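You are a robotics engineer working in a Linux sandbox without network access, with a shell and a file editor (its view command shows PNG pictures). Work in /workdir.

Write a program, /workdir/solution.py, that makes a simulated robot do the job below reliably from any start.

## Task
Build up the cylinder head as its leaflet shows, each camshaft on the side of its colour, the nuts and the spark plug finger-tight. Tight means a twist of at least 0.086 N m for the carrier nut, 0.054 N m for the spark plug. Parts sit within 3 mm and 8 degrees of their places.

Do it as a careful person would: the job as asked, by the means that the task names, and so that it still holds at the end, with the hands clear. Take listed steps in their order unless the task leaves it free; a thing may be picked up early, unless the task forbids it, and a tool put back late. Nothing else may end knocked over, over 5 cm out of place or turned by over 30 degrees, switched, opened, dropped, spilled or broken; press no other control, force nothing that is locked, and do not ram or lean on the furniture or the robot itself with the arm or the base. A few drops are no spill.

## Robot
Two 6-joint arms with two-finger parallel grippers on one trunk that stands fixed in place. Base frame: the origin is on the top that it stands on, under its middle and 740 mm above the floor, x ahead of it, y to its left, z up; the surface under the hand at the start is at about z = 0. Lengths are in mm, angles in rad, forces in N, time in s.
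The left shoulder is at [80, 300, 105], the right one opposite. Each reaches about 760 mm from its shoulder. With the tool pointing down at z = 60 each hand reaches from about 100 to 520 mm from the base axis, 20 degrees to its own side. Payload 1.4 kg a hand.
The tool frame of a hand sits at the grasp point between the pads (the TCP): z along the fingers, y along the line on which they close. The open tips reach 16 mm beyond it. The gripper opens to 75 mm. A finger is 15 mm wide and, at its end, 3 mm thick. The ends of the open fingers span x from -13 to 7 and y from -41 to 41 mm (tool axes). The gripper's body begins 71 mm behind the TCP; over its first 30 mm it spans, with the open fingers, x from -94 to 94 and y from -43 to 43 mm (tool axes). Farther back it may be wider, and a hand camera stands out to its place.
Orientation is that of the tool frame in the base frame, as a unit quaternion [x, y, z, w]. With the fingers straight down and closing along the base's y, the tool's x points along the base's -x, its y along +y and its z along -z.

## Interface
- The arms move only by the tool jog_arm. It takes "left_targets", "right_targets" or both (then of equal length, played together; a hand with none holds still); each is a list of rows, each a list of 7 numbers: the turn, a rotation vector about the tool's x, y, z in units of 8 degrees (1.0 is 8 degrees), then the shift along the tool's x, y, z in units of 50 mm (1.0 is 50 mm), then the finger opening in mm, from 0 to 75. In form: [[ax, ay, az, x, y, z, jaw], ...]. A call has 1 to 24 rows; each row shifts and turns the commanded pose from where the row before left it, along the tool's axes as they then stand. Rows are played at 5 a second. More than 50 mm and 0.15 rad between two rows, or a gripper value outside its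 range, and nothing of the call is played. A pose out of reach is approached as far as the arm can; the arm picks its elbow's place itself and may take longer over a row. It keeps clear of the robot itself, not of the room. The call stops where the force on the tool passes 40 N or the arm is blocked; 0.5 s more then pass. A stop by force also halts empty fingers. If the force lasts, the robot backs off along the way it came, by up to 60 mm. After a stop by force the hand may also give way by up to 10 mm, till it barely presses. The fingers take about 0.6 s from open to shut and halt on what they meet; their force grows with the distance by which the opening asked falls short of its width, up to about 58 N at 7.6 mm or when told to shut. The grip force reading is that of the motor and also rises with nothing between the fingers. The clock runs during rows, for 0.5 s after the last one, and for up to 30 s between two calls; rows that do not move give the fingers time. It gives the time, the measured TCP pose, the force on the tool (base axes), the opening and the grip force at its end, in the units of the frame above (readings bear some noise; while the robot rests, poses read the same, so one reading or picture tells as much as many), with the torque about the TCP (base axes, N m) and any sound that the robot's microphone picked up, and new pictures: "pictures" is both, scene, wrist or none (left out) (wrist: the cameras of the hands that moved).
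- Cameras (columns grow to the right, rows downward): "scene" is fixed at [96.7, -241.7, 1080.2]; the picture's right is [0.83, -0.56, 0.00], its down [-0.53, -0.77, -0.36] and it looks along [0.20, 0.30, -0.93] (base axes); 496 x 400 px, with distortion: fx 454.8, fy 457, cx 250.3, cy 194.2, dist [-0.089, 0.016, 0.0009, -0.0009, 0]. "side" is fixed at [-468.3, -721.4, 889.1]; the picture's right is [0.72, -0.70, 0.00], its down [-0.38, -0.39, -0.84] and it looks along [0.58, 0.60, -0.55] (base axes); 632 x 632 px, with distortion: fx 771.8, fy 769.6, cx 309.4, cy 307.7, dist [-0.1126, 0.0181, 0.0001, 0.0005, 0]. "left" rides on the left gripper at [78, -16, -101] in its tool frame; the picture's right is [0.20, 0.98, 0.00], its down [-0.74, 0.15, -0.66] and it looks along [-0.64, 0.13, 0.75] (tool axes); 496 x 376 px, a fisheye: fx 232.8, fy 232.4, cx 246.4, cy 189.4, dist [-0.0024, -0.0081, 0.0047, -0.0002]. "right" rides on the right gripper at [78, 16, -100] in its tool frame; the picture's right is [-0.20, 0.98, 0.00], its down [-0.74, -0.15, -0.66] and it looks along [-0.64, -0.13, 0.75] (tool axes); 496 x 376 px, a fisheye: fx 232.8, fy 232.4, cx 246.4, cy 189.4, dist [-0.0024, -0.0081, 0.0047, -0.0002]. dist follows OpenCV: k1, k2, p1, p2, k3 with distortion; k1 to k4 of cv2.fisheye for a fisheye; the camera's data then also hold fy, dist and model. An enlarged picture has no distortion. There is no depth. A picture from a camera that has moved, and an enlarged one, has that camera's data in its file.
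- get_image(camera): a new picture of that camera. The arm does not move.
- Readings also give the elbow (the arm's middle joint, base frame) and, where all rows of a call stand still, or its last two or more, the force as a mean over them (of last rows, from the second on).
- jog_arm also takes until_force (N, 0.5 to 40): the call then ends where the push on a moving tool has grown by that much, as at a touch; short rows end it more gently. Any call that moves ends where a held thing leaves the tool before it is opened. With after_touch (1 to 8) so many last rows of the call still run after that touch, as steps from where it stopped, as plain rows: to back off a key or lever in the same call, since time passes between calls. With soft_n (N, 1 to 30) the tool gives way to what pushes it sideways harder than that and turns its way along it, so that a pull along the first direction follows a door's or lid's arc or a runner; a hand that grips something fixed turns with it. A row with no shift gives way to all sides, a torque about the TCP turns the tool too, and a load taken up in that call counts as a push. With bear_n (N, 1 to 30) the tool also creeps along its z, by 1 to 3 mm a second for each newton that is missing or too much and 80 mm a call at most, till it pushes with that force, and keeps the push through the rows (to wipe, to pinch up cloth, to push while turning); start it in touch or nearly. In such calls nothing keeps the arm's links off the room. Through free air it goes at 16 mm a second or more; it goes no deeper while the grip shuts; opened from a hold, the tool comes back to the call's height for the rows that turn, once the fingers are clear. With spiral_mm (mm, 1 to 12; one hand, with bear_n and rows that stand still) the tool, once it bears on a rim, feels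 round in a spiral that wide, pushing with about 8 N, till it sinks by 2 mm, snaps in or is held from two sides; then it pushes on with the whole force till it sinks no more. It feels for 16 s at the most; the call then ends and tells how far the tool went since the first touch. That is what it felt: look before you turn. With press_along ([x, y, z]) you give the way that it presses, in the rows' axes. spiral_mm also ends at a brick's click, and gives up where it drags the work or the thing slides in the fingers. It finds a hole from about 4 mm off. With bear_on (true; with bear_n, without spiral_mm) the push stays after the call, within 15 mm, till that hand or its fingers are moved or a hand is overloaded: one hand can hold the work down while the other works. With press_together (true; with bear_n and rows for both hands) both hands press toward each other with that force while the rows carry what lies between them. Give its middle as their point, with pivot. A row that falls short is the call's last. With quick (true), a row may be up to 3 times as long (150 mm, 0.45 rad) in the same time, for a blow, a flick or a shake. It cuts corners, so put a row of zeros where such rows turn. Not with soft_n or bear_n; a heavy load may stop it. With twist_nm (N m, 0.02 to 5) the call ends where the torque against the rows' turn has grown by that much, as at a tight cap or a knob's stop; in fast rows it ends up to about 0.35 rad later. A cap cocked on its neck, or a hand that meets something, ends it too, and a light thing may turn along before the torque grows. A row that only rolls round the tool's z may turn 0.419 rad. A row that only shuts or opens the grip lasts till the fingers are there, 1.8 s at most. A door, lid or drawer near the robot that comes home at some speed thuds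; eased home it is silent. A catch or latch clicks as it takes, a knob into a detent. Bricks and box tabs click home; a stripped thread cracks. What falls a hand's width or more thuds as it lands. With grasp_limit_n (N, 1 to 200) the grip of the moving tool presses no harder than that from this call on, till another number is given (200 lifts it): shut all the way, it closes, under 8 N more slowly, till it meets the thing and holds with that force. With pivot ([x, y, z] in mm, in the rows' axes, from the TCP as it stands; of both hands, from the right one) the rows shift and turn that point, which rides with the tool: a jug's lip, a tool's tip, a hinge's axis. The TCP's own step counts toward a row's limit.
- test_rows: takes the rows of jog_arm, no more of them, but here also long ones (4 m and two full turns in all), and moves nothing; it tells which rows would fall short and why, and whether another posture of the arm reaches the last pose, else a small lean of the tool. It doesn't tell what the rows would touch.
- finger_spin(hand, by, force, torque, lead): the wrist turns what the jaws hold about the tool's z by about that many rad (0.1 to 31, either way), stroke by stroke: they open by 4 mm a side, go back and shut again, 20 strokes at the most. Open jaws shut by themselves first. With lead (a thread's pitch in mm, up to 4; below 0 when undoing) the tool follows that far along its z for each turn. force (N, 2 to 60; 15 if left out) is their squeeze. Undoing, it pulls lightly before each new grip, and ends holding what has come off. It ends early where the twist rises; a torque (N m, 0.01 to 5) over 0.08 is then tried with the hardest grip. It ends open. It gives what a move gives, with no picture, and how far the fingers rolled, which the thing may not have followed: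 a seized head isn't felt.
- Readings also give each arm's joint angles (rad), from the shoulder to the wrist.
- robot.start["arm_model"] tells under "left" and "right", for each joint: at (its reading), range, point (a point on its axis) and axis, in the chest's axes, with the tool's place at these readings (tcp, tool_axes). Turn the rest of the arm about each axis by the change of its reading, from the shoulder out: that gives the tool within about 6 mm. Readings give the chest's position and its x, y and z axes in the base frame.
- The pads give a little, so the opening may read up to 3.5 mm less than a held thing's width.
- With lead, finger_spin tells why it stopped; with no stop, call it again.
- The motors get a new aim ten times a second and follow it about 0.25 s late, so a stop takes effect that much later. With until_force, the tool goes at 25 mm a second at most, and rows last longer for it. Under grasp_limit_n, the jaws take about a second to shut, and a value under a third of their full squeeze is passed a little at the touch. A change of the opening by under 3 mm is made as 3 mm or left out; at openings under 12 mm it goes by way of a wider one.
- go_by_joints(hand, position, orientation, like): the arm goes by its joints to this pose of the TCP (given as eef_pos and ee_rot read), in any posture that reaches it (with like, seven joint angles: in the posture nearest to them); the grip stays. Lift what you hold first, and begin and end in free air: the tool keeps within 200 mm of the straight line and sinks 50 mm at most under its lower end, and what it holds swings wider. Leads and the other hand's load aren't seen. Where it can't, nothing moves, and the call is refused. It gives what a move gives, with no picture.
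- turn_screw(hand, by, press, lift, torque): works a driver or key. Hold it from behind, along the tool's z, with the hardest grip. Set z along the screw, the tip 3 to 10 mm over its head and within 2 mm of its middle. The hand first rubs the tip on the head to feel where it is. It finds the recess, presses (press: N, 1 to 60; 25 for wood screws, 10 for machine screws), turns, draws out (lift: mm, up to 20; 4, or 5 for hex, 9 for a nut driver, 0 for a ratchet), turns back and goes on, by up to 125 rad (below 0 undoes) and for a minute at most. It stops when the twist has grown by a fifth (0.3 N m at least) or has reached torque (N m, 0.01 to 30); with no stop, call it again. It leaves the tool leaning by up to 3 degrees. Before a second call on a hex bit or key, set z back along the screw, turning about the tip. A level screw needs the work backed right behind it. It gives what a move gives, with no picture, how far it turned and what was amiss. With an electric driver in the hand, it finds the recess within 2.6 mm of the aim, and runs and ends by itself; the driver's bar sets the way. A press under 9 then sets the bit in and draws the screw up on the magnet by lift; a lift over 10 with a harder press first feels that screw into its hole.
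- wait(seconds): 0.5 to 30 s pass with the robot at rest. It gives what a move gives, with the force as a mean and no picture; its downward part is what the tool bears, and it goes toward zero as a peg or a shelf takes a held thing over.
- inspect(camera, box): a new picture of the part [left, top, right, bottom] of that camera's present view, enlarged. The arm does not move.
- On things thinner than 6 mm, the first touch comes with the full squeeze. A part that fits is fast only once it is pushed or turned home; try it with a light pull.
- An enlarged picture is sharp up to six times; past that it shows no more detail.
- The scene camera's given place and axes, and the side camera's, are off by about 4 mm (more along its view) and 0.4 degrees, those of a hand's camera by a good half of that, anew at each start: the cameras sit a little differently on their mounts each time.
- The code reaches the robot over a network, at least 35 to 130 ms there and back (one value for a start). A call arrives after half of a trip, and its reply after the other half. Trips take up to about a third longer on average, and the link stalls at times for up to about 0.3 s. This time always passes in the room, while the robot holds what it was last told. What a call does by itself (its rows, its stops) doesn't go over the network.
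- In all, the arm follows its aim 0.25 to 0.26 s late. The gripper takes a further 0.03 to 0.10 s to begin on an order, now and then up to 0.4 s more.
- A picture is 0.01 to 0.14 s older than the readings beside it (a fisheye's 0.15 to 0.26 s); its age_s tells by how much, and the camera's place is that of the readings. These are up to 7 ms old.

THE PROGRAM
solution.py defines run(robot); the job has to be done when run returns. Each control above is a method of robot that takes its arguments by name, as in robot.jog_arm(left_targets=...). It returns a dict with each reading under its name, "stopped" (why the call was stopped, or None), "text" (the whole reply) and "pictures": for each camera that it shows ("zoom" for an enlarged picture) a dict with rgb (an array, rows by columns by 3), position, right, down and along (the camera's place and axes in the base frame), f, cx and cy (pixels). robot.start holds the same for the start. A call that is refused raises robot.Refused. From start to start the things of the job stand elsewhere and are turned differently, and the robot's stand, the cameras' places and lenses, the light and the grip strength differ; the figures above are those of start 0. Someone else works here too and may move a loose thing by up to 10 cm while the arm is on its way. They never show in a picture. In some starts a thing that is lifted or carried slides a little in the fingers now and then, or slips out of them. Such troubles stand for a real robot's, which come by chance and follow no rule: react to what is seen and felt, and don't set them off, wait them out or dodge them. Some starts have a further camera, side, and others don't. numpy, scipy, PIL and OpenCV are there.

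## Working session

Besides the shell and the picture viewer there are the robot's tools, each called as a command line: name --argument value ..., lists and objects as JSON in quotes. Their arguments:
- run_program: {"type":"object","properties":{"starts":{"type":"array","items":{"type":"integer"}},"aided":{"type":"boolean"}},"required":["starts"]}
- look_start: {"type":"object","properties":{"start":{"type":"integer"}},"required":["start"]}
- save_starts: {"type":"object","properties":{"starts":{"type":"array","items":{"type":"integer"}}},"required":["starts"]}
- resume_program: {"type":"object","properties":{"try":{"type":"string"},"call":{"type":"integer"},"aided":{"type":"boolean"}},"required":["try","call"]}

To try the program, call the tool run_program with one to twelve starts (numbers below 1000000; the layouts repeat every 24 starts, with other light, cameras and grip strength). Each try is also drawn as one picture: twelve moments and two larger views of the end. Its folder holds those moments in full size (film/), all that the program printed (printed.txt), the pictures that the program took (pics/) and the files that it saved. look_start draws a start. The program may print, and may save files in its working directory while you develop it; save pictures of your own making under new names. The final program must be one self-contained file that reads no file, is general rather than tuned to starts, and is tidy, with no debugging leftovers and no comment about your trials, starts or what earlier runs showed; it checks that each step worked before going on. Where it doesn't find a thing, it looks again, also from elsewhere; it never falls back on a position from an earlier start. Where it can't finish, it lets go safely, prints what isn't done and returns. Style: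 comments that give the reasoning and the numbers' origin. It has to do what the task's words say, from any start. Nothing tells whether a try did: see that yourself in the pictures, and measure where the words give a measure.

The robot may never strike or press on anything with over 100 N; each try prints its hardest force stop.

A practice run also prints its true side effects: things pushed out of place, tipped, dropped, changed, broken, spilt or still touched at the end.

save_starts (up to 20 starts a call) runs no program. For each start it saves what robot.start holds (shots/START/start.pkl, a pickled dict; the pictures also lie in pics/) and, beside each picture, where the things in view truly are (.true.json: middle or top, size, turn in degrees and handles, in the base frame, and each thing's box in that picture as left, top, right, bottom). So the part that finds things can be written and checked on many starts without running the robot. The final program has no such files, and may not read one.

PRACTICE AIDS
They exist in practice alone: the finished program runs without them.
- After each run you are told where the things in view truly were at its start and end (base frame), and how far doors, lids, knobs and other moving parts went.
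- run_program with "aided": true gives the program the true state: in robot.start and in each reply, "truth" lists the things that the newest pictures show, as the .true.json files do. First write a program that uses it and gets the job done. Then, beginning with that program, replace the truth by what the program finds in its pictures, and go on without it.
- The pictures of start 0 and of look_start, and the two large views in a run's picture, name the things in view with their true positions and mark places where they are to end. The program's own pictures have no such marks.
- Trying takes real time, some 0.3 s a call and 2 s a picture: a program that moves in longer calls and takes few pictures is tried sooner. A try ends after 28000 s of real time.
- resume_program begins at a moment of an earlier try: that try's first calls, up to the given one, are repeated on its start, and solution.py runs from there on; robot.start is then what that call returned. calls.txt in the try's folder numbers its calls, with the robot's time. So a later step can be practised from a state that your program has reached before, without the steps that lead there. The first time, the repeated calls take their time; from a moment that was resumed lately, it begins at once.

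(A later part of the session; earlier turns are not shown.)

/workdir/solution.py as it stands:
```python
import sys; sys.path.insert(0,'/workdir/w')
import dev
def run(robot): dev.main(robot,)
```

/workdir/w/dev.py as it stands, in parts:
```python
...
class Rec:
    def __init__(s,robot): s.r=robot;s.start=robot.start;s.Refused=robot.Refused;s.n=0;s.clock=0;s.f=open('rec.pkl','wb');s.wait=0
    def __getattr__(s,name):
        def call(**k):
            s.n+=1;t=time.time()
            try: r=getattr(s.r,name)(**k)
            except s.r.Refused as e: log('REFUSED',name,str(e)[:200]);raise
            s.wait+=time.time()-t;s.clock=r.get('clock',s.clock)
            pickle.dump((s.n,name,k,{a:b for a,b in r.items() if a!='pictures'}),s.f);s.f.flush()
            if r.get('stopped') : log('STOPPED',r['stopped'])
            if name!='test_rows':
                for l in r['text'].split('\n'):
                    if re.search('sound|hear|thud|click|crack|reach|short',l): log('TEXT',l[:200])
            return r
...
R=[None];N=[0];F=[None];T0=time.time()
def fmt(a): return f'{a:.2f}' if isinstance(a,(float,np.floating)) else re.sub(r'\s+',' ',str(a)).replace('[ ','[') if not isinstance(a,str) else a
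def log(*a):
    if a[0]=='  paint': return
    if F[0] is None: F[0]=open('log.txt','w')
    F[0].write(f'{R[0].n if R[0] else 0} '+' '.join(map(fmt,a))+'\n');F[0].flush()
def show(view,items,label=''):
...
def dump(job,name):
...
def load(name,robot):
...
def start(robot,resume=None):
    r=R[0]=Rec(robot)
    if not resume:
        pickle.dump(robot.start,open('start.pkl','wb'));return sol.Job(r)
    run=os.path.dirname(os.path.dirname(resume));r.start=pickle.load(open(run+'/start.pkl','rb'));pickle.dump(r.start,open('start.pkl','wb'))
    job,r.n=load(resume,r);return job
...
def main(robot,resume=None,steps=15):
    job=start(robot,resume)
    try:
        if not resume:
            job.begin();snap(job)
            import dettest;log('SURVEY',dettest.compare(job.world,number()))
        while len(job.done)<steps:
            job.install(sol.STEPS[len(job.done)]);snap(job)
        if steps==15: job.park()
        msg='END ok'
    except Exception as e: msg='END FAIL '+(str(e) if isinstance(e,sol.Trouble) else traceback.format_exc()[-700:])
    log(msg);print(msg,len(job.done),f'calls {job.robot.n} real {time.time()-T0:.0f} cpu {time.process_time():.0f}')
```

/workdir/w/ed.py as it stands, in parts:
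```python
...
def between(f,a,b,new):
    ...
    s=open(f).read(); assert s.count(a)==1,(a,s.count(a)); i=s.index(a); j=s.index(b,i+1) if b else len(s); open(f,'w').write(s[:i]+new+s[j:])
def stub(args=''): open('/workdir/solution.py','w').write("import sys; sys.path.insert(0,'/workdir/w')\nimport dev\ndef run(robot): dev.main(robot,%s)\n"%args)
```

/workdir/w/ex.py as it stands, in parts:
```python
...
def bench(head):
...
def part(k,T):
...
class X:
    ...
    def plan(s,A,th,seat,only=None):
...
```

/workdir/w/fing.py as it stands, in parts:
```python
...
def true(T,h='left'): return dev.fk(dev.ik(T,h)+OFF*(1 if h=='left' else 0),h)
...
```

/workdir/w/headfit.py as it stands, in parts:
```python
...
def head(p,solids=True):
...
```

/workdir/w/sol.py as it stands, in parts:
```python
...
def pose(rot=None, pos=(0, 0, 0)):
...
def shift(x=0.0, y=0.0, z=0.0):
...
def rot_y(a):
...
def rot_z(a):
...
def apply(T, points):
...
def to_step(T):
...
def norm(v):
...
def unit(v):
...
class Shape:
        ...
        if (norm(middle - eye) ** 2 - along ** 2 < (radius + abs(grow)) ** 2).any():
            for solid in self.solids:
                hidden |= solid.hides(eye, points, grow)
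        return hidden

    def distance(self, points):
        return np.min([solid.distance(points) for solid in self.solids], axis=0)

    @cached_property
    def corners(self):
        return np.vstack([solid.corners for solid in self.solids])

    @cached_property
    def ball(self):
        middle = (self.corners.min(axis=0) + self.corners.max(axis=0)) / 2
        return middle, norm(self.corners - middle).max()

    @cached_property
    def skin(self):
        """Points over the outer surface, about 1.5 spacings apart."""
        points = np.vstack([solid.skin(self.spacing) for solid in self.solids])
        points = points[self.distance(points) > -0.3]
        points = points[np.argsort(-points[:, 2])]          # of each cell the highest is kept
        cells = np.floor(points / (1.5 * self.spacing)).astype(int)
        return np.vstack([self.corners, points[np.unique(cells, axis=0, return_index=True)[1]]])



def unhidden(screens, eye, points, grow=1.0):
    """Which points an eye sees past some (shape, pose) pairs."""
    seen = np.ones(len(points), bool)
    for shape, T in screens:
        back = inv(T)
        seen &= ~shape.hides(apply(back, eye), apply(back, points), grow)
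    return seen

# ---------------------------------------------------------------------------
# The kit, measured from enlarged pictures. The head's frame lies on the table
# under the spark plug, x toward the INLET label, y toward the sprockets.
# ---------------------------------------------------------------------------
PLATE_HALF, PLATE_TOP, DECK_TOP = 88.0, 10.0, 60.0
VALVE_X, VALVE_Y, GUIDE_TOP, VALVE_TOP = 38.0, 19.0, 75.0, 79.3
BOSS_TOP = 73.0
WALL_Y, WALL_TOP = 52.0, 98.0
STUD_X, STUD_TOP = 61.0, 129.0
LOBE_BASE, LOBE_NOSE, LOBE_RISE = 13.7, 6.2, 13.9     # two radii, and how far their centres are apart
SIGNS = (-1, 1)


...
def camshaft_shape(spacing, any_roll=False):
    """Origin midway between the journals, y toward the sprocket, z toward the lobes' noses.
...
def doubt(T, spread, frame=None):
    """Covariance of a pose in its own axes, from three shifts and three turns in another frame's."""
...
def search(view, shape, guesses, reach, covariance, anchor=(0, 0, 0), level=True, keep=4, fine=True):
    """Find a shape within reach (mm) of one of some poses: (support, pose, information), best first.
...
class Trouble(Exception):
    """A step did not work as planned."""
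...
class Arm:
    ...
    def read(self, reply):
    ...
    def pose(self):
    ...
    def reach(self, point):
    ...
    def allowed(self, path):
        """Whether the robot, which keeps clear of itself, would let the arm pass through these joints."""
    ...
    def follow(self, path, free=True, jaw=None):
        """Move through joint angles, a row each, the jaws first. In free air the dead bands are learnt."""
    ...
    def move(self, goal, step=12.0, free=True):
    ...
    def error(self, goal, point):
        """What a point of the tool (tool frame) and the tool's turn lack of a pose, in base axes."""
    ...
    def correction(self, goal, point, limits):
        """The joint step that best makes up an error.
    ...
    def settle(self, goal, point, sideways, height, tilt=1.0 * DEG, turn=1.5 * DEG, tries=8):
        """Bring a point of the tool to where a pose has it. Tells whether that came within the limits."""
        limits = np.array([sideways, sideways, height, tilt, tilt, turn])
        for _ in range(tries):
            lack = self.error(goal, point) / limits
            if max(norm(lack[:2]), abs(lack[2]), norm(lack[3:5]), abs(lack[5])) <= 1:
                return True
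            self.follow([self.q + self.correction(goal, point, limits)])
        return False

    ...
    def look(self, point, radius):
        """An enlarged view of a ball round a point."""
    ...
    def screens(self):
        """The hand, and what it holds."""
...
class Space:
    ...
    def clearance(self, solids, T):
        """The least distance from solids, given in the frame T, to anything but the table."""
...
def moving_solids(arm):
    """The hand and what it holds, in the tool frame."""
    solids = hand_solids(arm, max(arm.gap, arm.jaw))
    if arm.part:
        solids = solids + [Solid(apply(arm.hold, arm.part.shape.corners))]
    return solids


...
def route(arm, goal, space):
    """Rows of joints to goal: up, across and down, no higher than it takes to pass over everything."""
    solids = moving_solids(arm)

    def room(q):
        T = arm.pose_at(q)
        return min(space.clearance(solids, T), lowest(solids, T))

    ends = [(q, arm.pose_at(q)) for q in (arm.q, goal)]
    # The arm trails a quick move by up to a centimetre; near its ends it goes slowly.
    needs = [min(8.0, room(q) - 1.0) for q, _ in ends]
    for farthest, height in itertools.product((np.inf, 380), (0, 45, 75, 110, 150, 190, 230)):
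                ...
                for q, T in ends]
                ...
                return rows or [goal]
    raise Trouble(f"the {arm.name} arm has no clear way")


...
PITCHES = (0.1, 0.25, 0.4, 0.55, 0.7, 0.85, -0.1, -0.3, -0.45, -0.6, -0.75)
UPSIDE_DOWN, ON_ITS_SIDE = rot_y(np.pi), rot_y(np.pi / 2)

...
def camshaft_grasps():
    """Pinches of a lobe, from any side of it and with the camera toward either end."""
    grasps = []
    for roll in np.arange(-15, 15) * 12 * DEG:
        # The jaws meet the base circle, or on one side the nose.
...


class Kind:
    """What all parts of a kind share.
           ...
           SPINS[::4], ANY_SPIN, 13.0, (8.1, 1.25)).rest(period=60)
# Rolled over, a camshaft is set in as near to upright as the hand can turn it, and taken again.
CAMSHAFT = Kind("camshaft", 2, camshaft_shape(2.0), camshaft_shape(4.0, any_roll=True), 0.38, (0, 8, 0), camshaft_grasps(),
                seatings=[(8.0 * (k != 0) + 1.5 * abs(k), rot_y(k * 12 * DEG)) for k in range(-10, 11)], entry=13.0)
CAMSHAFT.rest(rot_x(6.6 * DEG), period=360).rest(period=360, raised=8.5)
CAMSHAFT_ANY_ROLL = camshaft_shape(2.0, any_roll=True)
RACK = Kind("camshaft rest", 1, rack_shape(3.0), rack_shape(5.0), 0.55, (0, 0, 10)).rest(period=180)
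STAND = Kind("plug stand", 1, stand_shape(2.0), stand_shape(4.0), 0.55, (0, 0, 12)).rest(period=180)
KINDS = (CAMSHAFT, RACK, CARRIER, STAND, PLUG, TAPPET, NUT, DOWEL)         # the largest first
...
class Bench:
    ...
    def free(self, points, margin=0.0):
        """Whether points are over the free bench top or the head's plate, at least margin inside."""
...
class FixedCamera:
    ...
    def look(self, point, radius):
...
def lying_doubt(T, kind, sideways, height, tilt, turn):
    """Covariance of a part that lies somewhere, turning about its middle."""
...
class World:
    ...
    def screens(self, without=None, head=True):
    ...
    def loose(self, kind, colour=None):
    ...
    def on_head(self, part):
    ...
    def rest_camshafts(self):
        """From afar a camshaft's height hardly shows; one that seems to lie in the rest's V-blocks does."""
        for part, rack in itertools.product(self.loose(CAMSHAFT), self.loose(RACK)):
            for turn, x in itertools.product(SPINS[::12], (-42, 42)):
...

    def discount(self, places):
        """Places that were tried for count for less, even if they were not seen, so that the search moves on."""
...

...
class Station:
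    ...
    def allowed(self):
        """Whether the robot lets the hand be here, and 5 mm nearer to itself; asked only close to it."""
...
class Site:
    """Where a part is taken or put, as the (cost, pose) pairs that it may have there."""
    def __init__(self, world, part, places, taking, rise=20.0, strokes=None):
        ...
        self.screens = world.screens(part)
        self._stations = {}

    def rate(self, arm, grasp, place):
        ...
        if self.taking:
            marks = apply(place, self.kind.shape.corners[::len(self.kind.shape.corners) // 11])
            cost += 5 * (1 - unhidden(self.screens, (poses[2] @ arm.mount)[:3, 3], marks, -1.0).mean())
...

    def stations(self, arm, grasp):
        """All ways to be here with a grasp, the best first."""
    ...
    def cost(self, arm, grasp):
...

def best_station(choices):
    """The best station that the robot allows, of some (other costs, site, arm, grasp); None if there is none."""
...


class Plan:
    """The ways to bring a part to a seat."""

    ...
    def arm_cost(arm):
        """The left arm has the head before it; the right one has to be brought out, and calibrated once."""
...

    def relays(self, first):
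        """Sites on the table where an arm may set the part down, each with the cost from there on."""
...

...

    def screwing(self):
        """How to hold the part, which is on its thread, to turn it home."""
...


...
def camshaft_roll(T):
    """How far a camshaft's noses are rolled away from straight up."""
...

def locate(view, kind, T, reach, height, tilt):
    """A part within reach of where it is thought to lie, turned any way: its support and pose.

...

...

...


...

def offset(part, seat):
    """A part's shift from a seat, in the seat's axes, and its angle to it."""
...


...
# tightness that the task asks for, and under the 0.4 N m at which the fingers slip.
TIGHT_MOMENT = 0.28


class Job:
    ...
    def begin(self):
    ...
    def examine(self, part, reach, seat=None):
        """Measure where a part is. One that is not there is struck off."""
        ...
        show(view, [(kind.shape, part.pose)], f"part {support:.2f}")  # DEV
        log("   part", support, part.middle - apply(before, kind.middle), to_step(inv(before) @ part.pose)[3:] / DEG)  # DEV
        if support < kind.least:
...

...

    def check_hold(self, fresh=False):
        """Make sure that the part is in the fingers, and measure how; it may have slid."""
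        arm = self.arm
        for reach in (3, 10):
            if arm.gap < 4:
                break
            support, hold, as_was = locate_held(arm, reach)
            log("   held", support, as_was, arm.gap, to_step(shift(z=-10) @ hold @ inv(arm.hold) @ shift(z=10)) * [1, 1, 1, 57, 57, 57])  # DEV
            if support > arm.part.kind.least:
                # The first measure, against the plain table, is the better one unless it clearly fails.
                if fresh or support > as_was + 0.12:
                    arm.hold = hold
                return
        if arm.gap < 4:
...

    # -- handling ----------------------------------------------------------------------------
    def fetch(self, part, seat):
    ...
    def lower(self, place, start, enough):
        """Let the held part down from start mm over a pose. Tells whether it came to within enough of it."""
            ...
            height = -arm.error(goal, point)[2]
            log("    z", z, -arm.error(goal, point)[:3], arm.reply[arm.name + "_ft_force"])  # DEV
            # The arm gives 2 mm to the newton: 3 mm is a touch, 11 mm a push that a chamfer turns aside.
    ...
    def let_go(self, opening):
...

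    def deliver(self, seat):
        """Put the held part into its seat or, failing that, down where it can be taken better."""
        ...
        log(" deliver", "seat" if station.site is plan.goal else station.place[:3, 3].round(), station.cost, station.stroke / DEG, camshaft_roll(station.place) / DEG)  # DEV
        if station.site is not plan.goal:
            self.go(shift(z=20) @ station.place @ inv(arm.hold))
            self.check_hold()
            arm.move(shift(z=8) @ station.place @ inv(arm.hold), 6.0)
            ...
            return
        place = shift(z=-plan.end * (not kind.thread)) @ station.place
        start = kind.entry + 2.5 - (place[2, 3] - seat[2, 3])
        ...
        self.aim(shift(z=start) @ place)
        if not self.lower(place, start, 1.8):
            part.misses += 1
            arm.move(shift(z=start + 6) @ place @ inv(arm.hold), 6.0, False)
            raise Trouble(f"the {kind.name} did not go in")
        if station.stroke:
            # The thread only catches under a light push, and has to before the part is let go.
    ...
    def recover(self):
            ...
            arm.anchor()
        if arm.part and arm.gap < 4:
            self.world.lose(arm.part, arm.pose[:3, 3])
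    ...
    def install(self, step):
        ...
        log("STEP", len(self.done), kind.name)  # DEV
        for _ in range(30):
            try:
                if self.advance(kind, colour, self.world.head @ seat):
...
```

View /tmp/m.jpg

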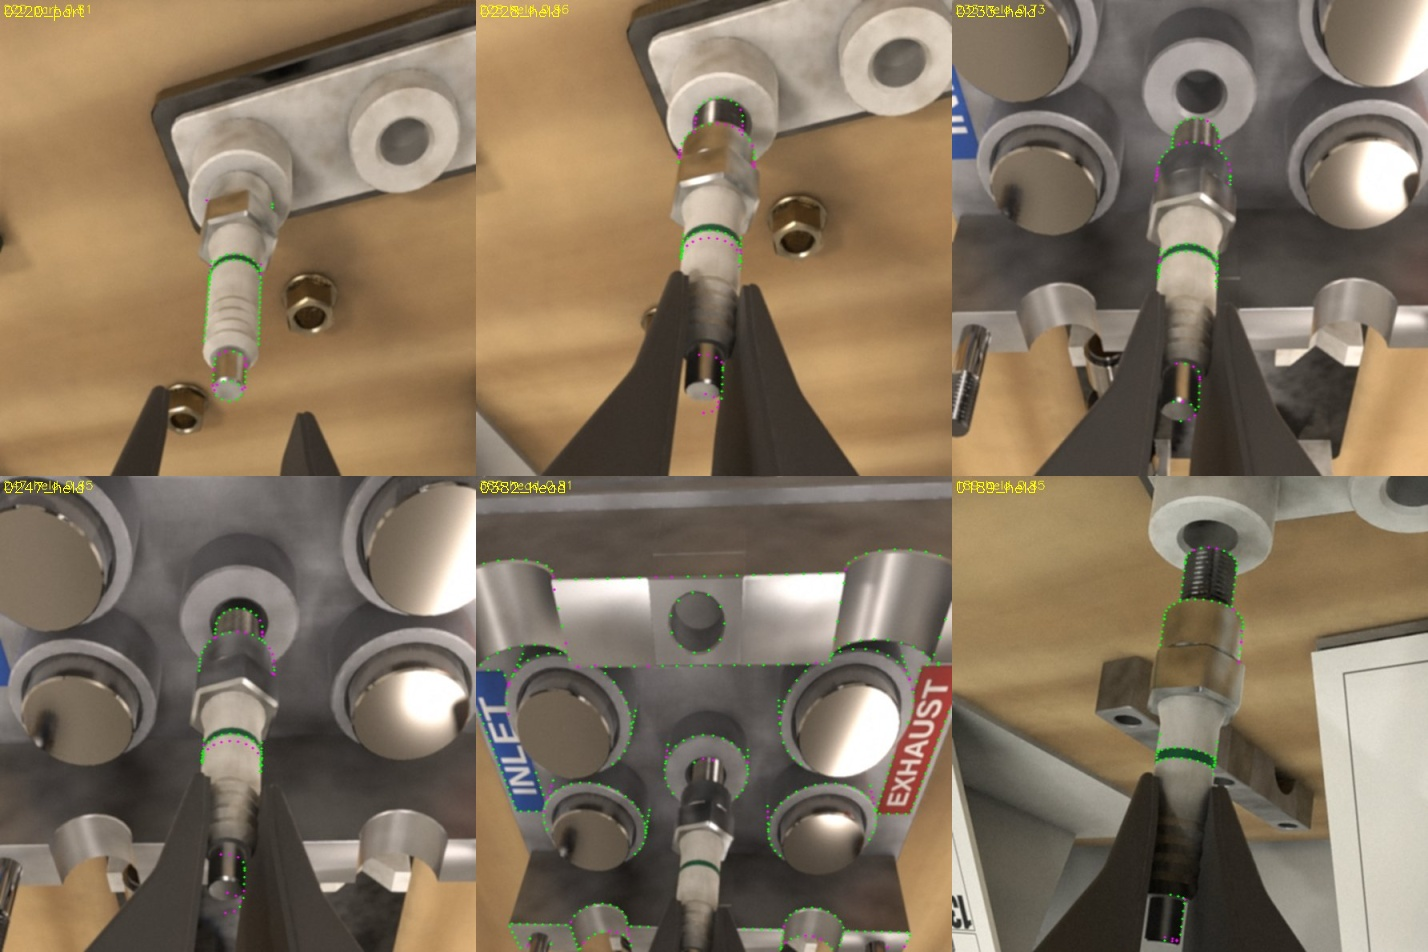

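```bash
cd /workdir/w; python - <<'EOF'
import json,glob
t=json.load(open(glob.glob('/workdir/shots/8/pics/000_scene.true.json')[0]))
print(t.keys()); print([x for x in t['things'] if 'plug' in x['name'] or 'cam' in x['name']][:3])
import pickle
H=pickle.load(open('heads.pkl','rb')); print({s:tuple(H[s][:2,3].round()) for s in H} if isinstance(H,dict) else [tuple(h[:2,3].round()) for h in H])
EOF
ls ../runs/028_start8/snap ../runs/028_start9/snap ../runs/028_start4/snap ../runs/028_start0/snap; grep -n "TROUBLE" ../runs/028_start8/log.txt | cut -d' ' -f1,3- | uniq -f1 -c | head -20; awk '$1>=480 && $1<=620' ../runs/028_start8/log.txt | grep -v "head\|aim\|   z" | cut -c1-110 | head -40
```

```text
dict_keys(['time_s', 'things'])
[{'name': 'blue inlet camshaft', 'centre': [408.0, 583.0, 34.0], 'size': [144.0, 51.0, 51.0], 'yaw': -91.0, 'tilt': 0, 'foot_top_z': [9.0, 60.0], 'box': [205, 149, 242, 183]}, {'name': 'red exhaust camshaft', 'centre': [142.0, 580.0, 18.0], 'size': [144.0, 51.0, 51.0], 'yaw': -123.0, 'tilt': 7, 'foot_top_z': [-16.0, 52.0], 'box': [137, 185, 146, 230]}, {'name': 'cam carrier', 'centre': [384.0, 229.0, 9.0], 'size': [18.0, 139.0, 18.0], 'yaw': 112.0, 'tilt': 0, 'foot_top_z': [0.0, 18.0], 'box': [279, 231, 312, 272]}]
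{0: (np.float64(368.0), np.float64(135.0)), 1: (np.float64(363.0), np.float64(77.0)), 2: (np.float64(388.0), np.float64(329.0)), 3: (np.float64(363.0), np.float64(83.0)), 4: (np.float64(363.0), np.float64(78.0)), 5: (np.float64(309.0), np.float64(225.0)), 6: (np.float64(358.0), np.float64(85.0)), 7: (np.float64(369.0), np.float64(80.0)), 8: (np.float64(365.0), np.float64(380.0)), 9: (np.float64(362.0), np.float64(82.0)), 10: (np.float64(365.0), np.float64(379.0)), 11: (np.float64(367.0), np.float64(78.0)), 12: (np.float64(368.0), np.float64(378.0)), 13: (np.float64(363.0), np.float64(84.0)), 14: (np.float64(372.0), np.float64(80.0)), 15: (np.float64(371.0), np.float64(129.0)), 16: (np.float64(362.0), np.float64(90.0)), 17: (np.float64(372.0), np.float64(381.0)), 18: (np.float64(370.0), np.float64(383.0)), 19: (np.float64(363.0), np.float64(138.0)), 20: (np.float64(370.0), np.float64(384.0)), 21: (np.float64(364.0), np.float64(72.0)), 22: (np.float64(358.0), np.float64(80.0)), 23: (np.float64(362.0), np.float64(79.0))}
../runs/028_start0/snap:
102.pkl
140.pkl
173.pkl
331.pkl
364.pkl
39.pkl
397.pkl
68.pkl

../runs/028_start4/snap:
121.pkl
168.pkl
201.pkl
395.pkl
42.pkl
429.pkl
477.pkl
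518.pkl
81.pkl

../runs/028_start8/snap:
134.pkl
176.pkl
214.pkl
47.pkl
96.pkl

../runs/028_start9/snap:
130.pkl
172.pkl
219.pkl
391.pkl
428.pkl
45.pkl
459.pkl
798.pkl
841.pkl
87.pkl
     15 152:245 the spark plug did not go in
      1 377:861 the spark plug is not where it was
     13 407:982 no spark plug is to be found
501 TROUBLE the spark plug did not go in
501  deliver seat 1.09 120.00 -0.01
503    held 0.77 0.42 9.40 [-0.25 -0.02 0.26 0.09 -2.28 -0.03]
554 TROUBLE the spark plug did not go in
554  deliver seat 1.07 120.00 -0.01
556    held 0.54 0.23 9.40 [-0.06 -0.16 -2.68 0.18 -3.66 -0.05]
606 TROUBLE the spark plug did not go in
606  deliver seat 1.09 120.00 -0.01
608    held 0.63 0.16 9.40 [1.77 0.13 1.04 -0.07 1.28 0.01]
```

```bash
cd /workdir/w; python - <<'EOF'
s=open('dev.py').read()
s=s.replace("            if r.get('stopped') :","            if r.get('truth'): s.truth=r['truth']\n            if r.get('stopped') :")
s=s.replace("s.wait=0\n","s.wait=0;s.truth=None\n",1)
s=s.replace("KEEP=()\n",'''KEEP=()
NAMES={'tappet':('bucket tappet',(0,0,11)),'spark plug':('spark plug',(0,0,36.5)),'dowel':('dowel pin',(0,0,12)),'carrier':('cam carrier',(0,0,9)),'nut':('carrier nut',(0,0,5.5)),'camshaft':('t camshaft',(0,8,0))}
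J=[None]
def true(kind,T):
    """true less believed middle, both relative to the head, and true/believed tilt"""
    t=R[0].truth
    if not t: return ''
    t=t['things'] if isinstance(t,dict) else t
    name,mid=NAMES[kind.name];head=J[0].world.head
    real=min([(365,80),(365,130),(365,380)],key=lambda h:sol.norm(h-head[:2,3]))
    if sol.norm(real-head[:2,3])>15: real=head[:2,3]
    p=sol.apply(sol.inv(head)@T,mid);c=[x for x in t if name in x['name']]
    if not c: return 'T?'
    x=min(c,key=lambda x:sol.norm(np.array(x['centre'])-(*real,0)-p));q=np.array(x['centre'])-(*real,0)
    return f"| T {fmt(q)} off {fmt((q-p).round(1))} tilt {x['tilt']}/{np.degrees(np.arccos(min(1,T[2,2]))):.0f}"
sol.true=true
''')
s=s.replace("    job=start(robot,resume)\n","    job=J[0]=start(robot,resume)\n")
s=s.replace("        if not resume:\n            job.begin()","        if not resume:\n            job.begin()")
open('dev.py','w').write(s)
EOF
./E <<'EOF'
sub('80','''arm.reply[arm.name + "_ft_force"])  # DEV''','''arm.reply[arm.name + "_ft_force"], true(arm.part.kind, arm.pose @ arm.hold))  # DEV''')
sub('80','''shift(z=10)) * [1, 1, 1, 57, 57, 57])  # DEV''','''shift(z=10)) * [1, 1, 1, 57, 57, 57], true(arm.part.kind, arm.pose @ hold))  # DEV''')
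sub('80','''to_step(inv(before) @ part.pose)[3:] / DEG)  # DEV''','''to_step(inv(before) @ part.pose)[3:] / DEG, true(kind, part.pose))  # DEV''')
sub('70','''[::len(self.kind.shape.corners) // 11]''','''[::len(self.kind.shape.corners) // 11 + 1]''')
sub('80','for _ in range(30):\n            try:','for _ in range(TRIES):\n            try:')
sub('80','TIGHT_MOMENT = 0.28\n','TIGHT_MOMENT = 0.28\nTRIES = 30\n')
open('/workdir/solution.py','w').write("""import sys; sys.path.insert(0,'/workdir/w')
import dev
dev.sol.TRIES=4; dev.KEEP=('held','part')
def run(robot): dev.main(robot,resume='/workdir/runs/028_start8/snap/214.pkl',steps=5)
""")
EOF
```

```text
(no output)
```

resume_program --try "028_start8" --call 214 --aided true

```text
start 8: the program ran to its end; ended at 472 s after 128 calls; force stops 0; side effects: ch spark is still touched; picture: runs/029_start8/film.png
truly, at the start (base frame, mm): blue inlet camshaft middle [408.0, 583.0, 34.0], turned -91.0 degrees; red exhaust camshaft middle [142.0, 580.0, 18.0], turned -123.0 degrees; bucket tappet middle [129.0, 415.0, 11.0], turned -154.0 degrees; bucket tappet middle [532.0, 572.0, 11.0], turned 158.0 degrees; bucket tappet middle [486.0, 642.0, 11.0], turned 162.0 degrees; bucket tappet middle [248.0, 385.0, 11.0], turned 170.0 degrees; dowel pin middle [267.0, 134.0, 12.0], turned 27.0 degrees; cam carrier middle [384.0, 229.0, 9.0], turned 112.0 degrees; dowel pin middle [414.0, 477.0, 12.0], turned 97.0 degrees; cam carrier middle [161.0, 182.0, 9.0], turned 156.0 degrees; carrier nut middle [568.0, 97.0, 6.0], turned 92.0 degrees; carrier nut middle [536.0, 148.0, 6.0], turned -67.0 degrees; carrier nut middle [423.0, 139.0, 6.0], turned 51.0 degrees; carrier nut middle [243.0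, 283.0, 6.0], turned -54.0 degrees; spark plug middle [487.0, 142.0, 48.0], turned -90.0 degrees; gearbox mainshaft middle [365.0, -200.0, 104.0], turned -90.0 degrees
truly, at the end (base frame, mm): blue inlet camshaft middle [408.0, 583.0, 34.0], turned -91.0 degrees; red exhaust camshaft middle [142.0, 580.0, 18.0], turned -123.0 degrees; bucket tappet middle [327.0, 361.0, 73.0], turned 176.0 degrees; bucket tappet middle [403.0, 398.0, 73.0], turned -142.0 degrees; bucket tappet middle [327.0, 399.0, 73.0], turned -167.0 degrees; bucket tappet middle [403.0, 361.0, 73.0], turned 154.0 degrees; dowel pin middle [267.0, 134.0, 12.0], turned 27.0 degrees; cam carrier middle [384.0, 229.0, 9.0], turned 112.0 degrees; dowel pin middle [414.0, 477.0, 12.0], turned 97.0 degrees; cam carrier middle [161.0, 182.0, 9.0], turned 156.0 degrees; carrier nut middle [568.0, 97.0, 6.0], turned 92.0 degrees; carrier nut middle [536.0, 148.0, 6.0], turned -67.0 degrees; carrier nut middle [423.0, 139.0, 6.0], turned 51.0 degrees; carrier nut middle [243.0, 283.0, 6.0], turned -54.0 degrees; spark plug middle [368.0, 384.0, 110.0], turned 15.0 degrees; camshaft rest middle [366.0, 575.0, 16.0], turned -91.0 degrees
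END FAIL the spark plug could not be fitted 4 calls 342 real 180 cpu 5
```

```bash
cd /workdir/runs; cut -c1-170 029_start8/log.txt | grep -v head | head -48
```

```text
214 STEP 4 spark plug
214  fetch spark plug [483. 141. 47.] left grasp 1 2.18 3.27
218    part 0.73 [3. -0.1 2.1] [-0.1 0.1 0. ] | T [122. -238. 48.] off [-0.5 0.3 -1.8] tilt 0/0
220    part 0.83 [-0.4 0.6 0.2] [-0. -0.1 -0. ] | T [122. -238. 48.] off [-0.1 -0.3 0.1] tilt 0/0
223    grasp [0.1 -0.3 -0.5] gap 9.40 51.90
225    held 0.61 0.24 9.40 [1.5 -0.3 2.1 -0.1 0.2 0. ] | T [122. -238. 64.] off [1.2 -0.4 -2.7] tilt 0/0
225  deliver seat 1.10 120.00 -0.01
230    held 0.74 0.62 9.40 [1. -0.1 1.2 -0.2 -1.7 0.1] | T [1. 1. 126.] off [-0. 2.6 -3.2] tilt 0/2
233    aim [0. 0. 0.1] [-0.1 -0.3 0.3]
234     z 3.80 [-0.2 -3.7 2.9] [1.9, 0.6, 0.7] | T [0. 0. 105.] off [0.2 3.3 -2.6] tilt 0/1
235     z 0.30 [0.4 -3.9 2.9] [3.8, -0.3, 2.6] | T [0. 0. 105.] off [-0.3 3.4 -2.6] tilt 0/1
236     z -3.20 [1. -3.7 2.8] [2.6, 0.2, 5.3] | T [0. 0. 105.] off [-0.5 3.3 -2.5] tilt 0/1
237     z -6.70 [0.9 -3.3 2.5] [2.4, -0.5, 10.7] | T [0. 0. 105.] off [-0.5 3. -2.2] tilt 0/1
238     z -10.20 [1.2 -3.2 2.3] [-0.2, -0.9, 10.4] | T [0. 0. 105.] off [-0.6 3. -1.9] tilt 0/1
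239 TROUBLE the spark plug did not go in
239  deliver seat 1.10 120.00 -0.01
241    held 0.66 0.33 9.40 [-0.6 0. -1.6 0.2 -1.2 -0.1] | T [0. 3. 112.] off [-0. 3. -4.8] tilt 0/1
253    aim [-0.3 -1. -3. ] [0.5 0.1 -1.6]
264    aim [-0.9 -0.6 -3.1] [0.7 -0.5 1.2]
275    aim [-1.8 -0.2 -3. ] [0.5 0.4 -0.5]
286    aim [-2.2 -0.5 -2.9] [0.6 -0.6 1.8]
287     z 3.80 [2.4 -0.3 10.2] [-1.5, 0.0, 11.4] | T [2. 3. 110.] off [0.4 3.7 -4.9] tilt 2/1
288     z 0.30 [2.8 0.1 10. ] [-2.1, -0.7, 18.7] | T [2. 3. 110.] off [0.1 3. -4.7] tilt 1/1
289     z -3.20 [3. 0.3 9.8] [0.1, -0.7, 22.0] | T [2. 3. 110.] off [-0.1 2.9 -4.5] tilt 1/1
290 TROUBLE the spark plug did not go in
290  deliver seat 1.12 120.00 -0.01
292    held 0.66 0.60 9.40 [-0.2 0.2 0.1 -0.1 -0.2 0. ] | T [3. 3. 111.] off [0.1 2.1 -4.2] tilt 1/1
304    aim [-2.8 0.2 -2.8] [0.1 0.4 0.1]
315    aim [-2.8 0.1 -2.8] [0.2 -0.1 -0.5]
326    aim [-2.3 0.4 -2.6] [0.2 0.3 0.8]
337    aim [-2.1 0.1 -2.6] [-0.1 0.7 0.2]
338     z 3.80 [1.9 -1. 7.7] [-2.5, -1.1, 23.7] | T [2. 4. 110.] off [0.3 4.3 -2.4] tilt 1/0
339     z 0.30 [1.2 -0.9 6.5] [-2.5, -1.9, 25.1] | T [2. 4. 110.] off [1.1 4.2 -1.2] tilt 2/0
340     z -3.20 [1.1 -0.3 6.4] [-0.1, 0.0, 28.7] | T [2. 4. 110.] off [1.3 3.6 -1.1] tilt 2/1
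341     z -6.70 [1.1 -1.3 6.3] [-1.3, -0.7, 30.0] | T [2. 4. 110.] off [1.4 4.7 -1. ] tilt 2/1
342 TROUBLE the spark plug did not go in
342 END FAIL the spark plug could not be fitted
```

```bash
cd /workdir/runs; python ../w/mont.py /tmp/m.jpg 3 1.0 028_start9/dbg/0465_part.jpg 028_start9/dbg/0476_held.jpg 028_start4/dbg/0483_part.jpg 028_start4/dbg/0553_part.jpg 028_start4/dbg/0603_part.jpg 028_start0/dbg/0402_part.jpg
```

```text
(no output)
```

View /tmp/m.jpg

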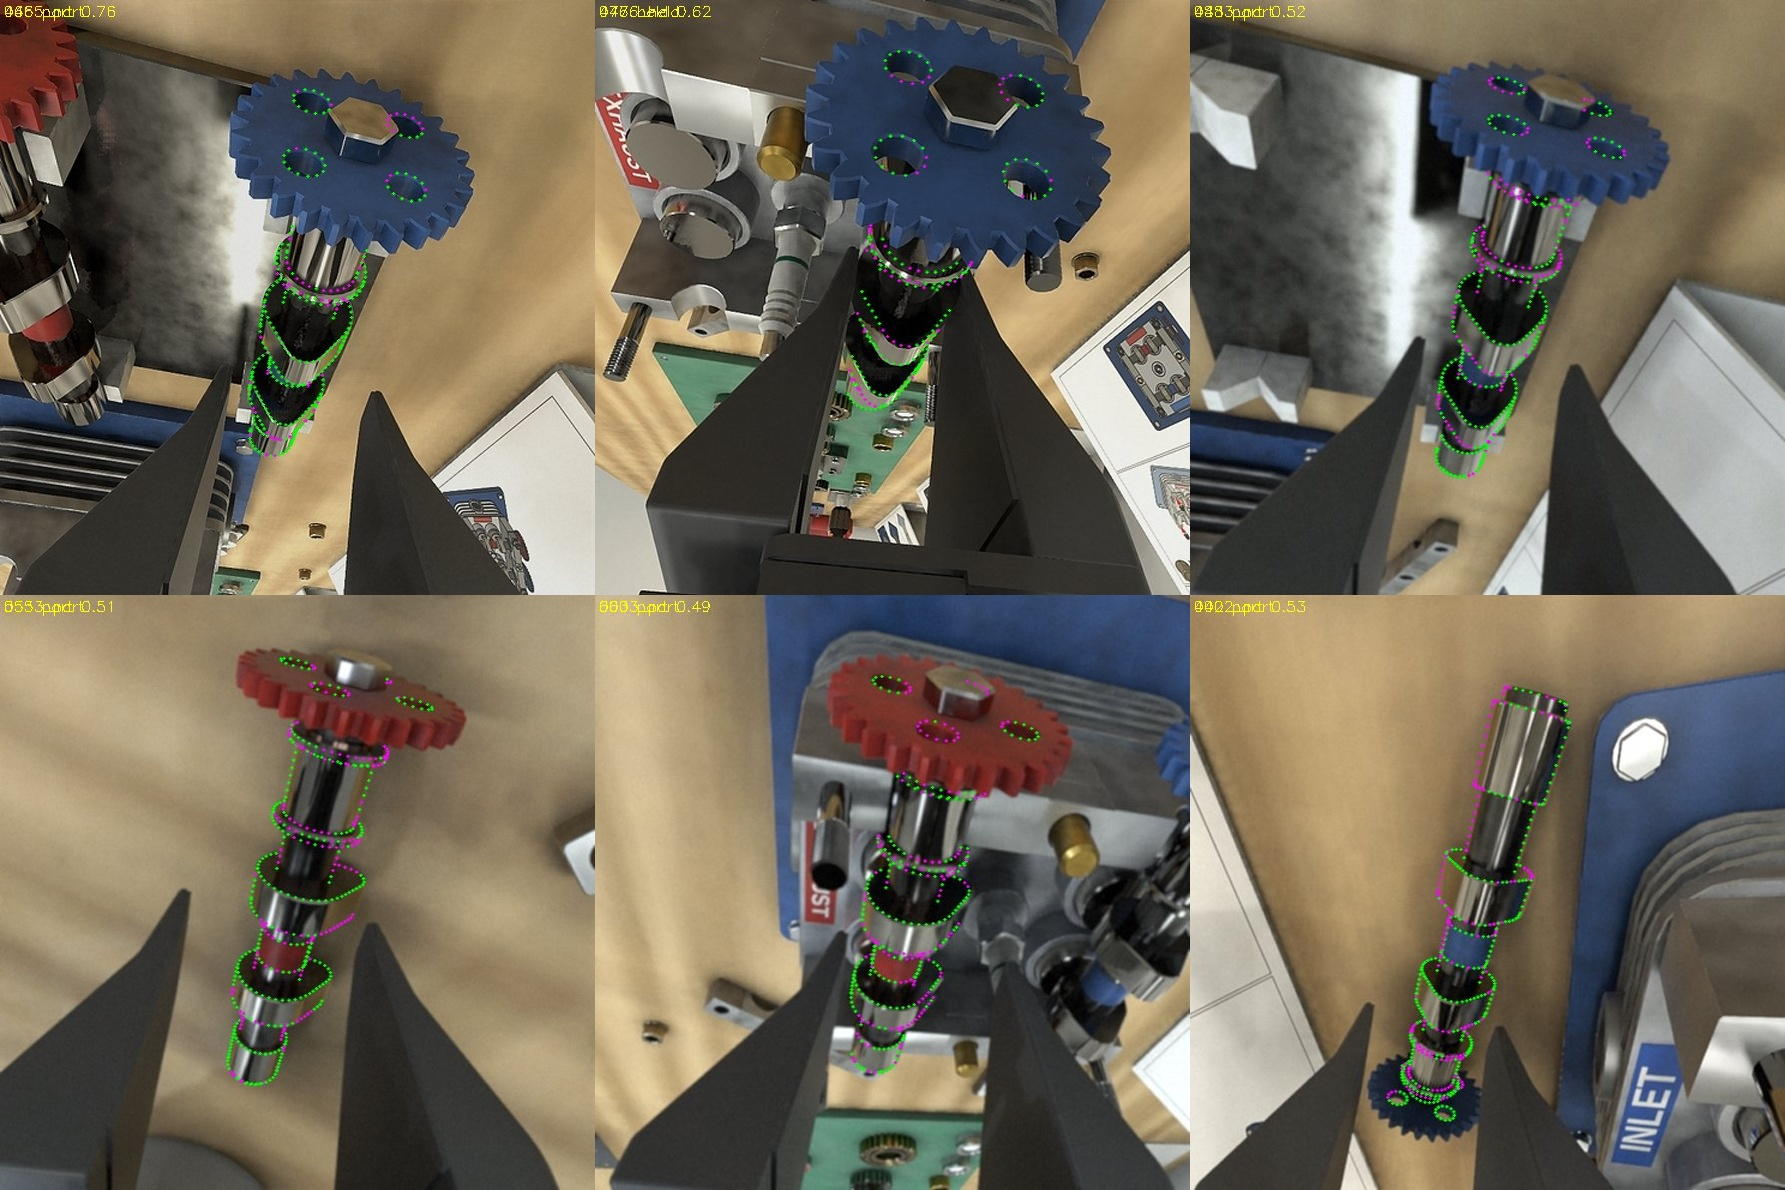

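```bash
cd /workdir/w; ./E <<'EOF'
between('75','def locate(view','def offset(','''def best_of(view, shape, poses, covariance, reaches, count):
    """Of a row of poses, fit those that a view bears out better than their neighbours; the best (support, pose)."""
    scores = np.array([view.support(shape, T, 0.55)[0] for T in poses])
    tops = np.flatnonzero((scores >= np.roll(scores, 1)) & (scores >= np.roll(scores, -1)))
    fits = [fit([view], shape, poses[k], covariance(poses[k]), reaches)[0] for k in tops[np.argsort(-scores[tops])[:count]]]
    log("   best", [(round(camshaft_roll(P) / DEG), round(view.support(shape, P)[0], 2)) for P in fits]) if count > 4 else 0  # DEV
    return max(((view.support(shape, T)[0], T) for T in fits), key=lambda f: f[0])


def locate(view, kind, T, reach, height, tilt):
    """A part within reach of where it is thought to lie, turned any way: its support and pose.

    height and tilt are how far these may be off.
    """
    # A round part shows no turn; a nut's is sought in steps, a long part's is known to a few degrees.
    turn = 0.2 if kind is NUT else 0.05 if kind.long else 1e-3

    def covariance(P):
        roll = np.diag([0, 0, 0, 0, 0.2 ** 2 * (kind is CAMSHAFT), 0])
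        return lying_doubt(P, kind, 4, height, tilt, turn) + roll

    centre = shift(*apply(T, kind.middle))
    guesses = [centre @ rot_z(a * DEG) @ inv(centre) @ T for a in ((0, -3, 3) if kind.long and reach > 6 else (0,))]
    if kind is NUT:
        guesses = [T @ rot_z(a * DEG) for a in range(-24, 25, 12)]
    if kind is CAMSHAFT:
        axis = search(view, CAMSHAFT_ANY_ROLL, guesses, reach, covariance, kind.middle)[0][1]
        return best_of(view, kind.shape, [axis @ rot_y(a * DEG) for a in range(0, 360, 2)], covariance,
                       (1.5, 1, 0.6, 0.4, 0.3), 10)
    return search(view, kind.shape, guesses, reach, covariance, kind.middle)[0][:2]


def locate_held(arm):
    """The held part's support, its pose in the tool frame, and the support of the pose that it had.

    Between flat pads it can only slide along them and tip about the line on which they close.
    A picture hardly tells how far off it is, so a slide straight down is believed most readily.
    """
    kind, tool = arm.part.kind, arm.pose
    expected, across = tool @ arm.hold, tool[:3, 1]
    view = arm.look(apply(expected, kind.middle), kind.radius + 10)
    view.screens = view.screens[:1]
    down = unit(across * across[2] - EZ)
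    pads = pose(np.c_[np.cross(across, down), across, down], apply(tool, (0, 0, 10)))
    own = np.diag([0, 0, 0, 0, 0.01 * (kind is CAMSHAFT), 0.01 * (kind is NUT)])
    # A lobe's nose may be on either side of the middle, and a long part shows its slant well.
    aside, slant = (1.0, 0.02) if kind.long else (0.3, 0.005)

    def covariance(sideways, tip):
        return lambda T: doubt(T, [sideways, aside, 3, slant, tip, slant], pads) + own

    slid = [shift(*down * length) @ expected for length in np.arange(-5, 10, 0.5)]
    support, T = best_of(view, kind.shape, slid, covariance(0.6, 0.015), (0.8, 0.6, 0.4, 0.3), 4)
    tipped = [pads @ rot_y(a * DEG) @ inv(pads) @ expected for a in (0, -5, 5)]
    other = search(view, kind.shape, tipped, 9, covariance(2, 0.06), kind.middle, False, 6)[0]
    log("   loose", support, other[0], to_step(inv(T) @ other[1]) * [1, 1, 1, 57, 57, 57])  # DEV
    if other[0] > support + 0.08:
        support, T = other[:2]
    show(view, [(kind.shape, T)], f"held {support:.2f}")  # DEV
    return support, inv(tool) @ T, view.support(kind.shape, expected)[0]


''')
between('80','    def check_hold','    # -- handling','''    def check_hold(self, fresh=False):
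        """Make sure that the part is in the fingers, and measure how; it may have slid."""
        arm = self.arm
        if arm.gap >= 4:
            support, hold, as_was = locate_held(arm)
            log("   held", support, as_was, arm.gap, to_step(shift(z=-10) @ hold @ inv(arm.hold) @ shift(z=10)) * [1, 1, 1, 57, 57, 57], true(arm.part.kind, arm.pose @ hold))  # DEV
            # The first measure, against the plain table, is the better one unless it clearly fails.
            if support > arm.part.kind.least and (fresh or support > as_was + 0.1):
                arm.hold = hold
        if arm.gap < 4:
            raise Trouble(f"the {arm.part.kind.name} has slipped out")

''')
sub('40','''        for _ in range(tries):
            lack = self.error(goal, point) / limits
            if max(norm(lack[:2]), abs(lack[2]), norm(lack[3:5]), abs(lack[5])) <= 1:
                return True
            self.follow([self.q + self.correction(goal, point, limits)])
        return False''','''        learnt = self.centre.copy(), self.width.copy()
        for _ in range(tries):
            lack = self.error(goal, point) / limits
            if max(norm(lack[:2]), abs(lack[2]), norm(lack[3:5]), abs(lack[5])) <= 1:
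                return True
            self.follow([self.q + self.correction(goal, point, limits)])
        # Something may be in the way, and its push is not to be taken for the joints' friction.
        self.centre, self.width = learnt
        return False''')
# ---- planner
between('70','def best_station','class Plan:','''def cheapest(choices):
    """The least total of some (other costs, site, arm, grasp), and that choice; rates no more than it must."""
    best = np.inf, None
    for choice in sorted(choices, key=lambda c: c[0]):
        other, site, arm, grasp = choice
        if other >= best[0]:
            break
        if other + site.cost(arm, grasp) < best[0]:
            best = other + site.cost(arm, grasp), choice
    return best


def best_station(choices):
    """The best station of some choices that the robot allows; None if there is none."""
    while (best := cheapest(choices))[1]:
        total, (_, site, arm, grasp) = best
        station = site.stations(arm, grasp)[0]
        if station.vetted or station.allowed():
            station.vetted, station.total = True, total
            return station
        site.stations(arm, grasp).pop(0)
    return None


''')
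between('70','    def relays(self, first)','    def screwing','''    @cached_property
    def last_grasps(self):
        """The (cost, arm, grasp) with which the part can be put into its seat."""
        grasps = [(grasp.cost + self.arm_cost(arm) + self.goal.cost(arm, grasp), arm, grasp)
                  for arm in self.arms for grasp in self.kind.grasps]
        return [choice for choice in grasps if choice[0] < np.inf]

    def relay(self, places, extra=0.0, otherwise=np.inf, rack=None):
        """A site to set the part down at, and the cost from there on."""
        places = [(0.0, T) for T in places]
        again = Site(self.world, self.part, places, True)
        onward = cheapest([(cost, again, arm, grasp) for cost, arm, grasp in self.last_grasps])[0]
        site = Site(self.world, self.part, places, False)
        site.rack = rack
        return RELAY_COST + extra + min(onward, otherwise), site

    @cached_property
    def rack_relays(self):
        """A camshaft does not roll away in its rest, and there the hand has room to tilt and turn it upright.

        One that is still rolled too far for the last grasp is set down there again.
        """
        space, relays = self.world.space(self.part), []
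        for rack in self.world.loose(RACK) * (self.kind is CAMSHAFT):
            for slot in RACK_SLOTS:
                if space.clearance(self.kind.shape.solids, shift(z=8) @ rack.pose @ slot) > 2:
                    relays += [self.relay([rack.pose @ slot @ rot_y(k * ROLL_STEP)], 0.0, 15 + 1.5 * abs(k), rack)
                               for k in range(-11, 12)]
        return relays

    def table_relays(self, first):
        """Free spots on the table that both the first arm and the left one reach well."""
        kind, world, left = self.kind, self.world, self.arms[0]
        rest = kind.rests[0][0]
        if kind is CAMSHAFT:                      # on the table it keeps the roll that it has, at best
            rest = rest @ rot_y(camshaft_roll(self.part.pose))
            rest = shift(z=-apply(rest, kind.shape.corners)[:, 2].min()) @ rest
        space, spots, relays = world.space(self.part), [], []
        for spot in sorted(world.places[world.bench.free(world.places, 45)] * (1, 1, 0),
                           key=lambda p: (first.reach(p) - 290) ** 2 + (left.reach(p) - 290) ** 2):
            if (len(spots) < 5 and all(norm(spot - other) > 55 for other in spots) and norm(spot) > 190
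                    and min(arm.reach(spot) for arm in self.arms) > 190
                    and norm(space.cloud[:, :2] - spot[:2]).min() > 42):
                spots.append(spot)
        for spot, spin in itertools.product(spots, SPINS[::2] if kind.long else SPINS[:1]):
            T = shift(*spot) @ spin @ rest
            if space.clearance(kind.shape.solids, T) > 14 and world.bench.free(apply(T, kind.shape.corners)).all():
                places = [T @ turn for turn in (kind.turns if kind.long else SPINS)]
                relays.append(self.relay(places, 25.0, 40.0 if first is not left else np.inf) if kind is CAMSHAFT
                              else self.relay(places))
        return relays

    def onward(self, arm, grasp):
        """The choices of where to set the part down on the way."""
        if arm not in self._relays:               # the plug does not stand by itself
            self._relays[arm] = [] if self.kind is PLUG else self.rack_relays + self.table_relays(arm)
        return [(cost, site, arm, grasp) for cost, site in self._relays[arm] if cost < np.inf]

    def delivery(self, arm, grasp, direct=True):
        """Where to put the part once it is held."""
        station = best_station([(0.0, self.goal, arm, grasp)]) if direct else None
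        if station is None or station.cost > RELAY_COST + 5:
            station = best_station(self.onward(arm, grasp) + [(0.0 if direct else 100.0, self.goal, arm, grasp)])
        if station is None:
            raise Trouble(f"there is nowhere to put the {self.kind.name} as it is held")
        return station

    def taking(self):
        """How to take the part from where it lies."""
        kind, part = self.kind, self.part
        rise = kind.entry + 5 if self.world.on_head(part) else 20.0
        site = Site(self.world, part, [(0.0, part.pose @ turn) for turn in kind.turns], True, rise)
        takes = [(grasp.cost + self.arm_cost(arm), arm, grasp) for arm in self.arms for grasp in kind.grasps
                 if site.stations(arm, grasp)]
        choices = [(cost + self.goal.cost(arm, grasp), site, arm, grasp) for cost, arm, grasp in takes]
        station = best_station(choices)
        if station is None or station.total > RELAY_COST + 8:
            choices += [(cost + cheapest(self.onward(arm, grasp))[0], site, arm, grasp) for cost, arm, grasp in takes]
            station = best_station(choices)
        if station is None:
            raise Trouble(f"no hand can take the {kind.name} where it lies")
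        return station

''')
sub('70','''        self._stations = {}
''','''        self.rack = None                          # what the part is laid in, if not the head
        self._stations = {}
''')
between('55','# Rolled over, a camshaft','CAMSHAFT.rest(','''CAMSHAFT = Kind("camshaft", 2, camshaft_shape(2.0), camshaft_shape(4.0, any_roll=True), 0.38, (0, 8, 0), camshaft_grasps(),
                seatings=ANY_SPIN[:1], entry=13.0)
''')
sub('55','np.arange(-15, 15) * 12 * DEG','np.arange(-15, 15) * ROLL_STEP')
sub('55','UPSIDE_DOWN, ON','ROLL_STEP = 12 * DEG                              # between the sides from which a camshaft may be taken\nUPSIDE_DOWN, ON')
sub('55','STAND = Kind','RACK_SLOTS = [turn @ shift(x, 0, 34) for turn in SPINS[::12] for x in (-42, 42)]\nSTAND = Kind')
between('65','        for part, rack in itertools.product','    def discount','''        for part, rack, slot in itertools.product(self.loose(CAMSHAFT), self.loose(RACK), RACK_SLOTS):
            T = rack.pose @ slot
            if not part.tries and norm((T - part.pose)[:2, 3]) < 25 and T[:3, 1] @ part.pose[:3, 1] > 0.97:
                part.pose = T

''')
between('80','        if station.site is not plan.goal:','        place = shift(z=-plan.end','''        if station.site is not plan.goal:
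            return self.set_down(station)
''')
sub('80','''    def deliver(self, seat):''','''    def set_down(self, station):
        """Lay the held part on the table or in the camshafts' rest."""
        arm, part, place, rack = self.arm, self.arm.part, station.place, station.site.rack
        self.go(shift(z=32 if rack else 20) @ place @ inv(arm.hold))
        if rack:
            place = inv(rack.pose) @ place
            self.examine(rack, 14)
            place = rack.pose @ place
        self.check_hold()
        above = shift(z=16 if rack else 8) @ place @ inv(arm.hold)
        arm.move(above, 6.0)
        arm.settle(above, arm.hold[:3, 3], 1.2, 3.0, 1.5 * DEG, 1.5 * DEG)
        self.lower(place, 16.0 if rack else 8.0, 4.0)
        self.let_go(station.opening)
        part.pose = place

    def deliver(self, seat):''')
sub('80','''        if not self.lower(place, start, 1.8):
            part.misses += 1
            arm.move(shift(z=start + 6) @ place @ inv(arm.hold), 6.0, False)
            raise''','''        if not self.lower(place, start, 1.8):
            self.check_hold()                     # if it has slid just now, it only seems too high
        if (arm.pose @ arm.hold - place)[2, 3] > 1.8:
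            arm.move(shift(z=start + 8) @ place @ inv(arm.hold), 6.0, False)
            raise''')
sub('80','''        if arm.part and arm.gap < 4:''','''        if arm.part:
            arm.part.misses += 1
        if arm.part and arm.gap < 4:''')
sub('45','''    raise Trouble(f"the {arm.name} arm has no clear way")''','''    stuck(arm, goal, space)  # DEV
    raise Trouble(f"the {arm.name} arm has no clear way")''')
s=open('dev.py').read()
s=s.replace("sol.true=true\n","""sol.true=true
def stuck(arm,goal,space):
    os.makedirs('snap',exist_ok=True);J[0].stuck=(arm,goal,space)
    for a in J[0].arms: a.reply={k:v for k,v in a.reply.items() if k!='pictures'}
    dump(J[0],f'snap/stuck{R[0].n}.pkl');del J[0].stuck
sol.stuck=stuck
""")
open('dev.py','w').write(s)
open('/workdir/solution.py','w').write("""import sys; sys.path.insert(0,'/workdir/w')
import dev
dev.sol.TRIES=6; dev.KEEP=('held','part')
def run(robot): dev.main(robot,resume='/workdir/runs/028_start9/snap/459.pkl',steps=8)
""")
EOF
```

```text
(no output)
```

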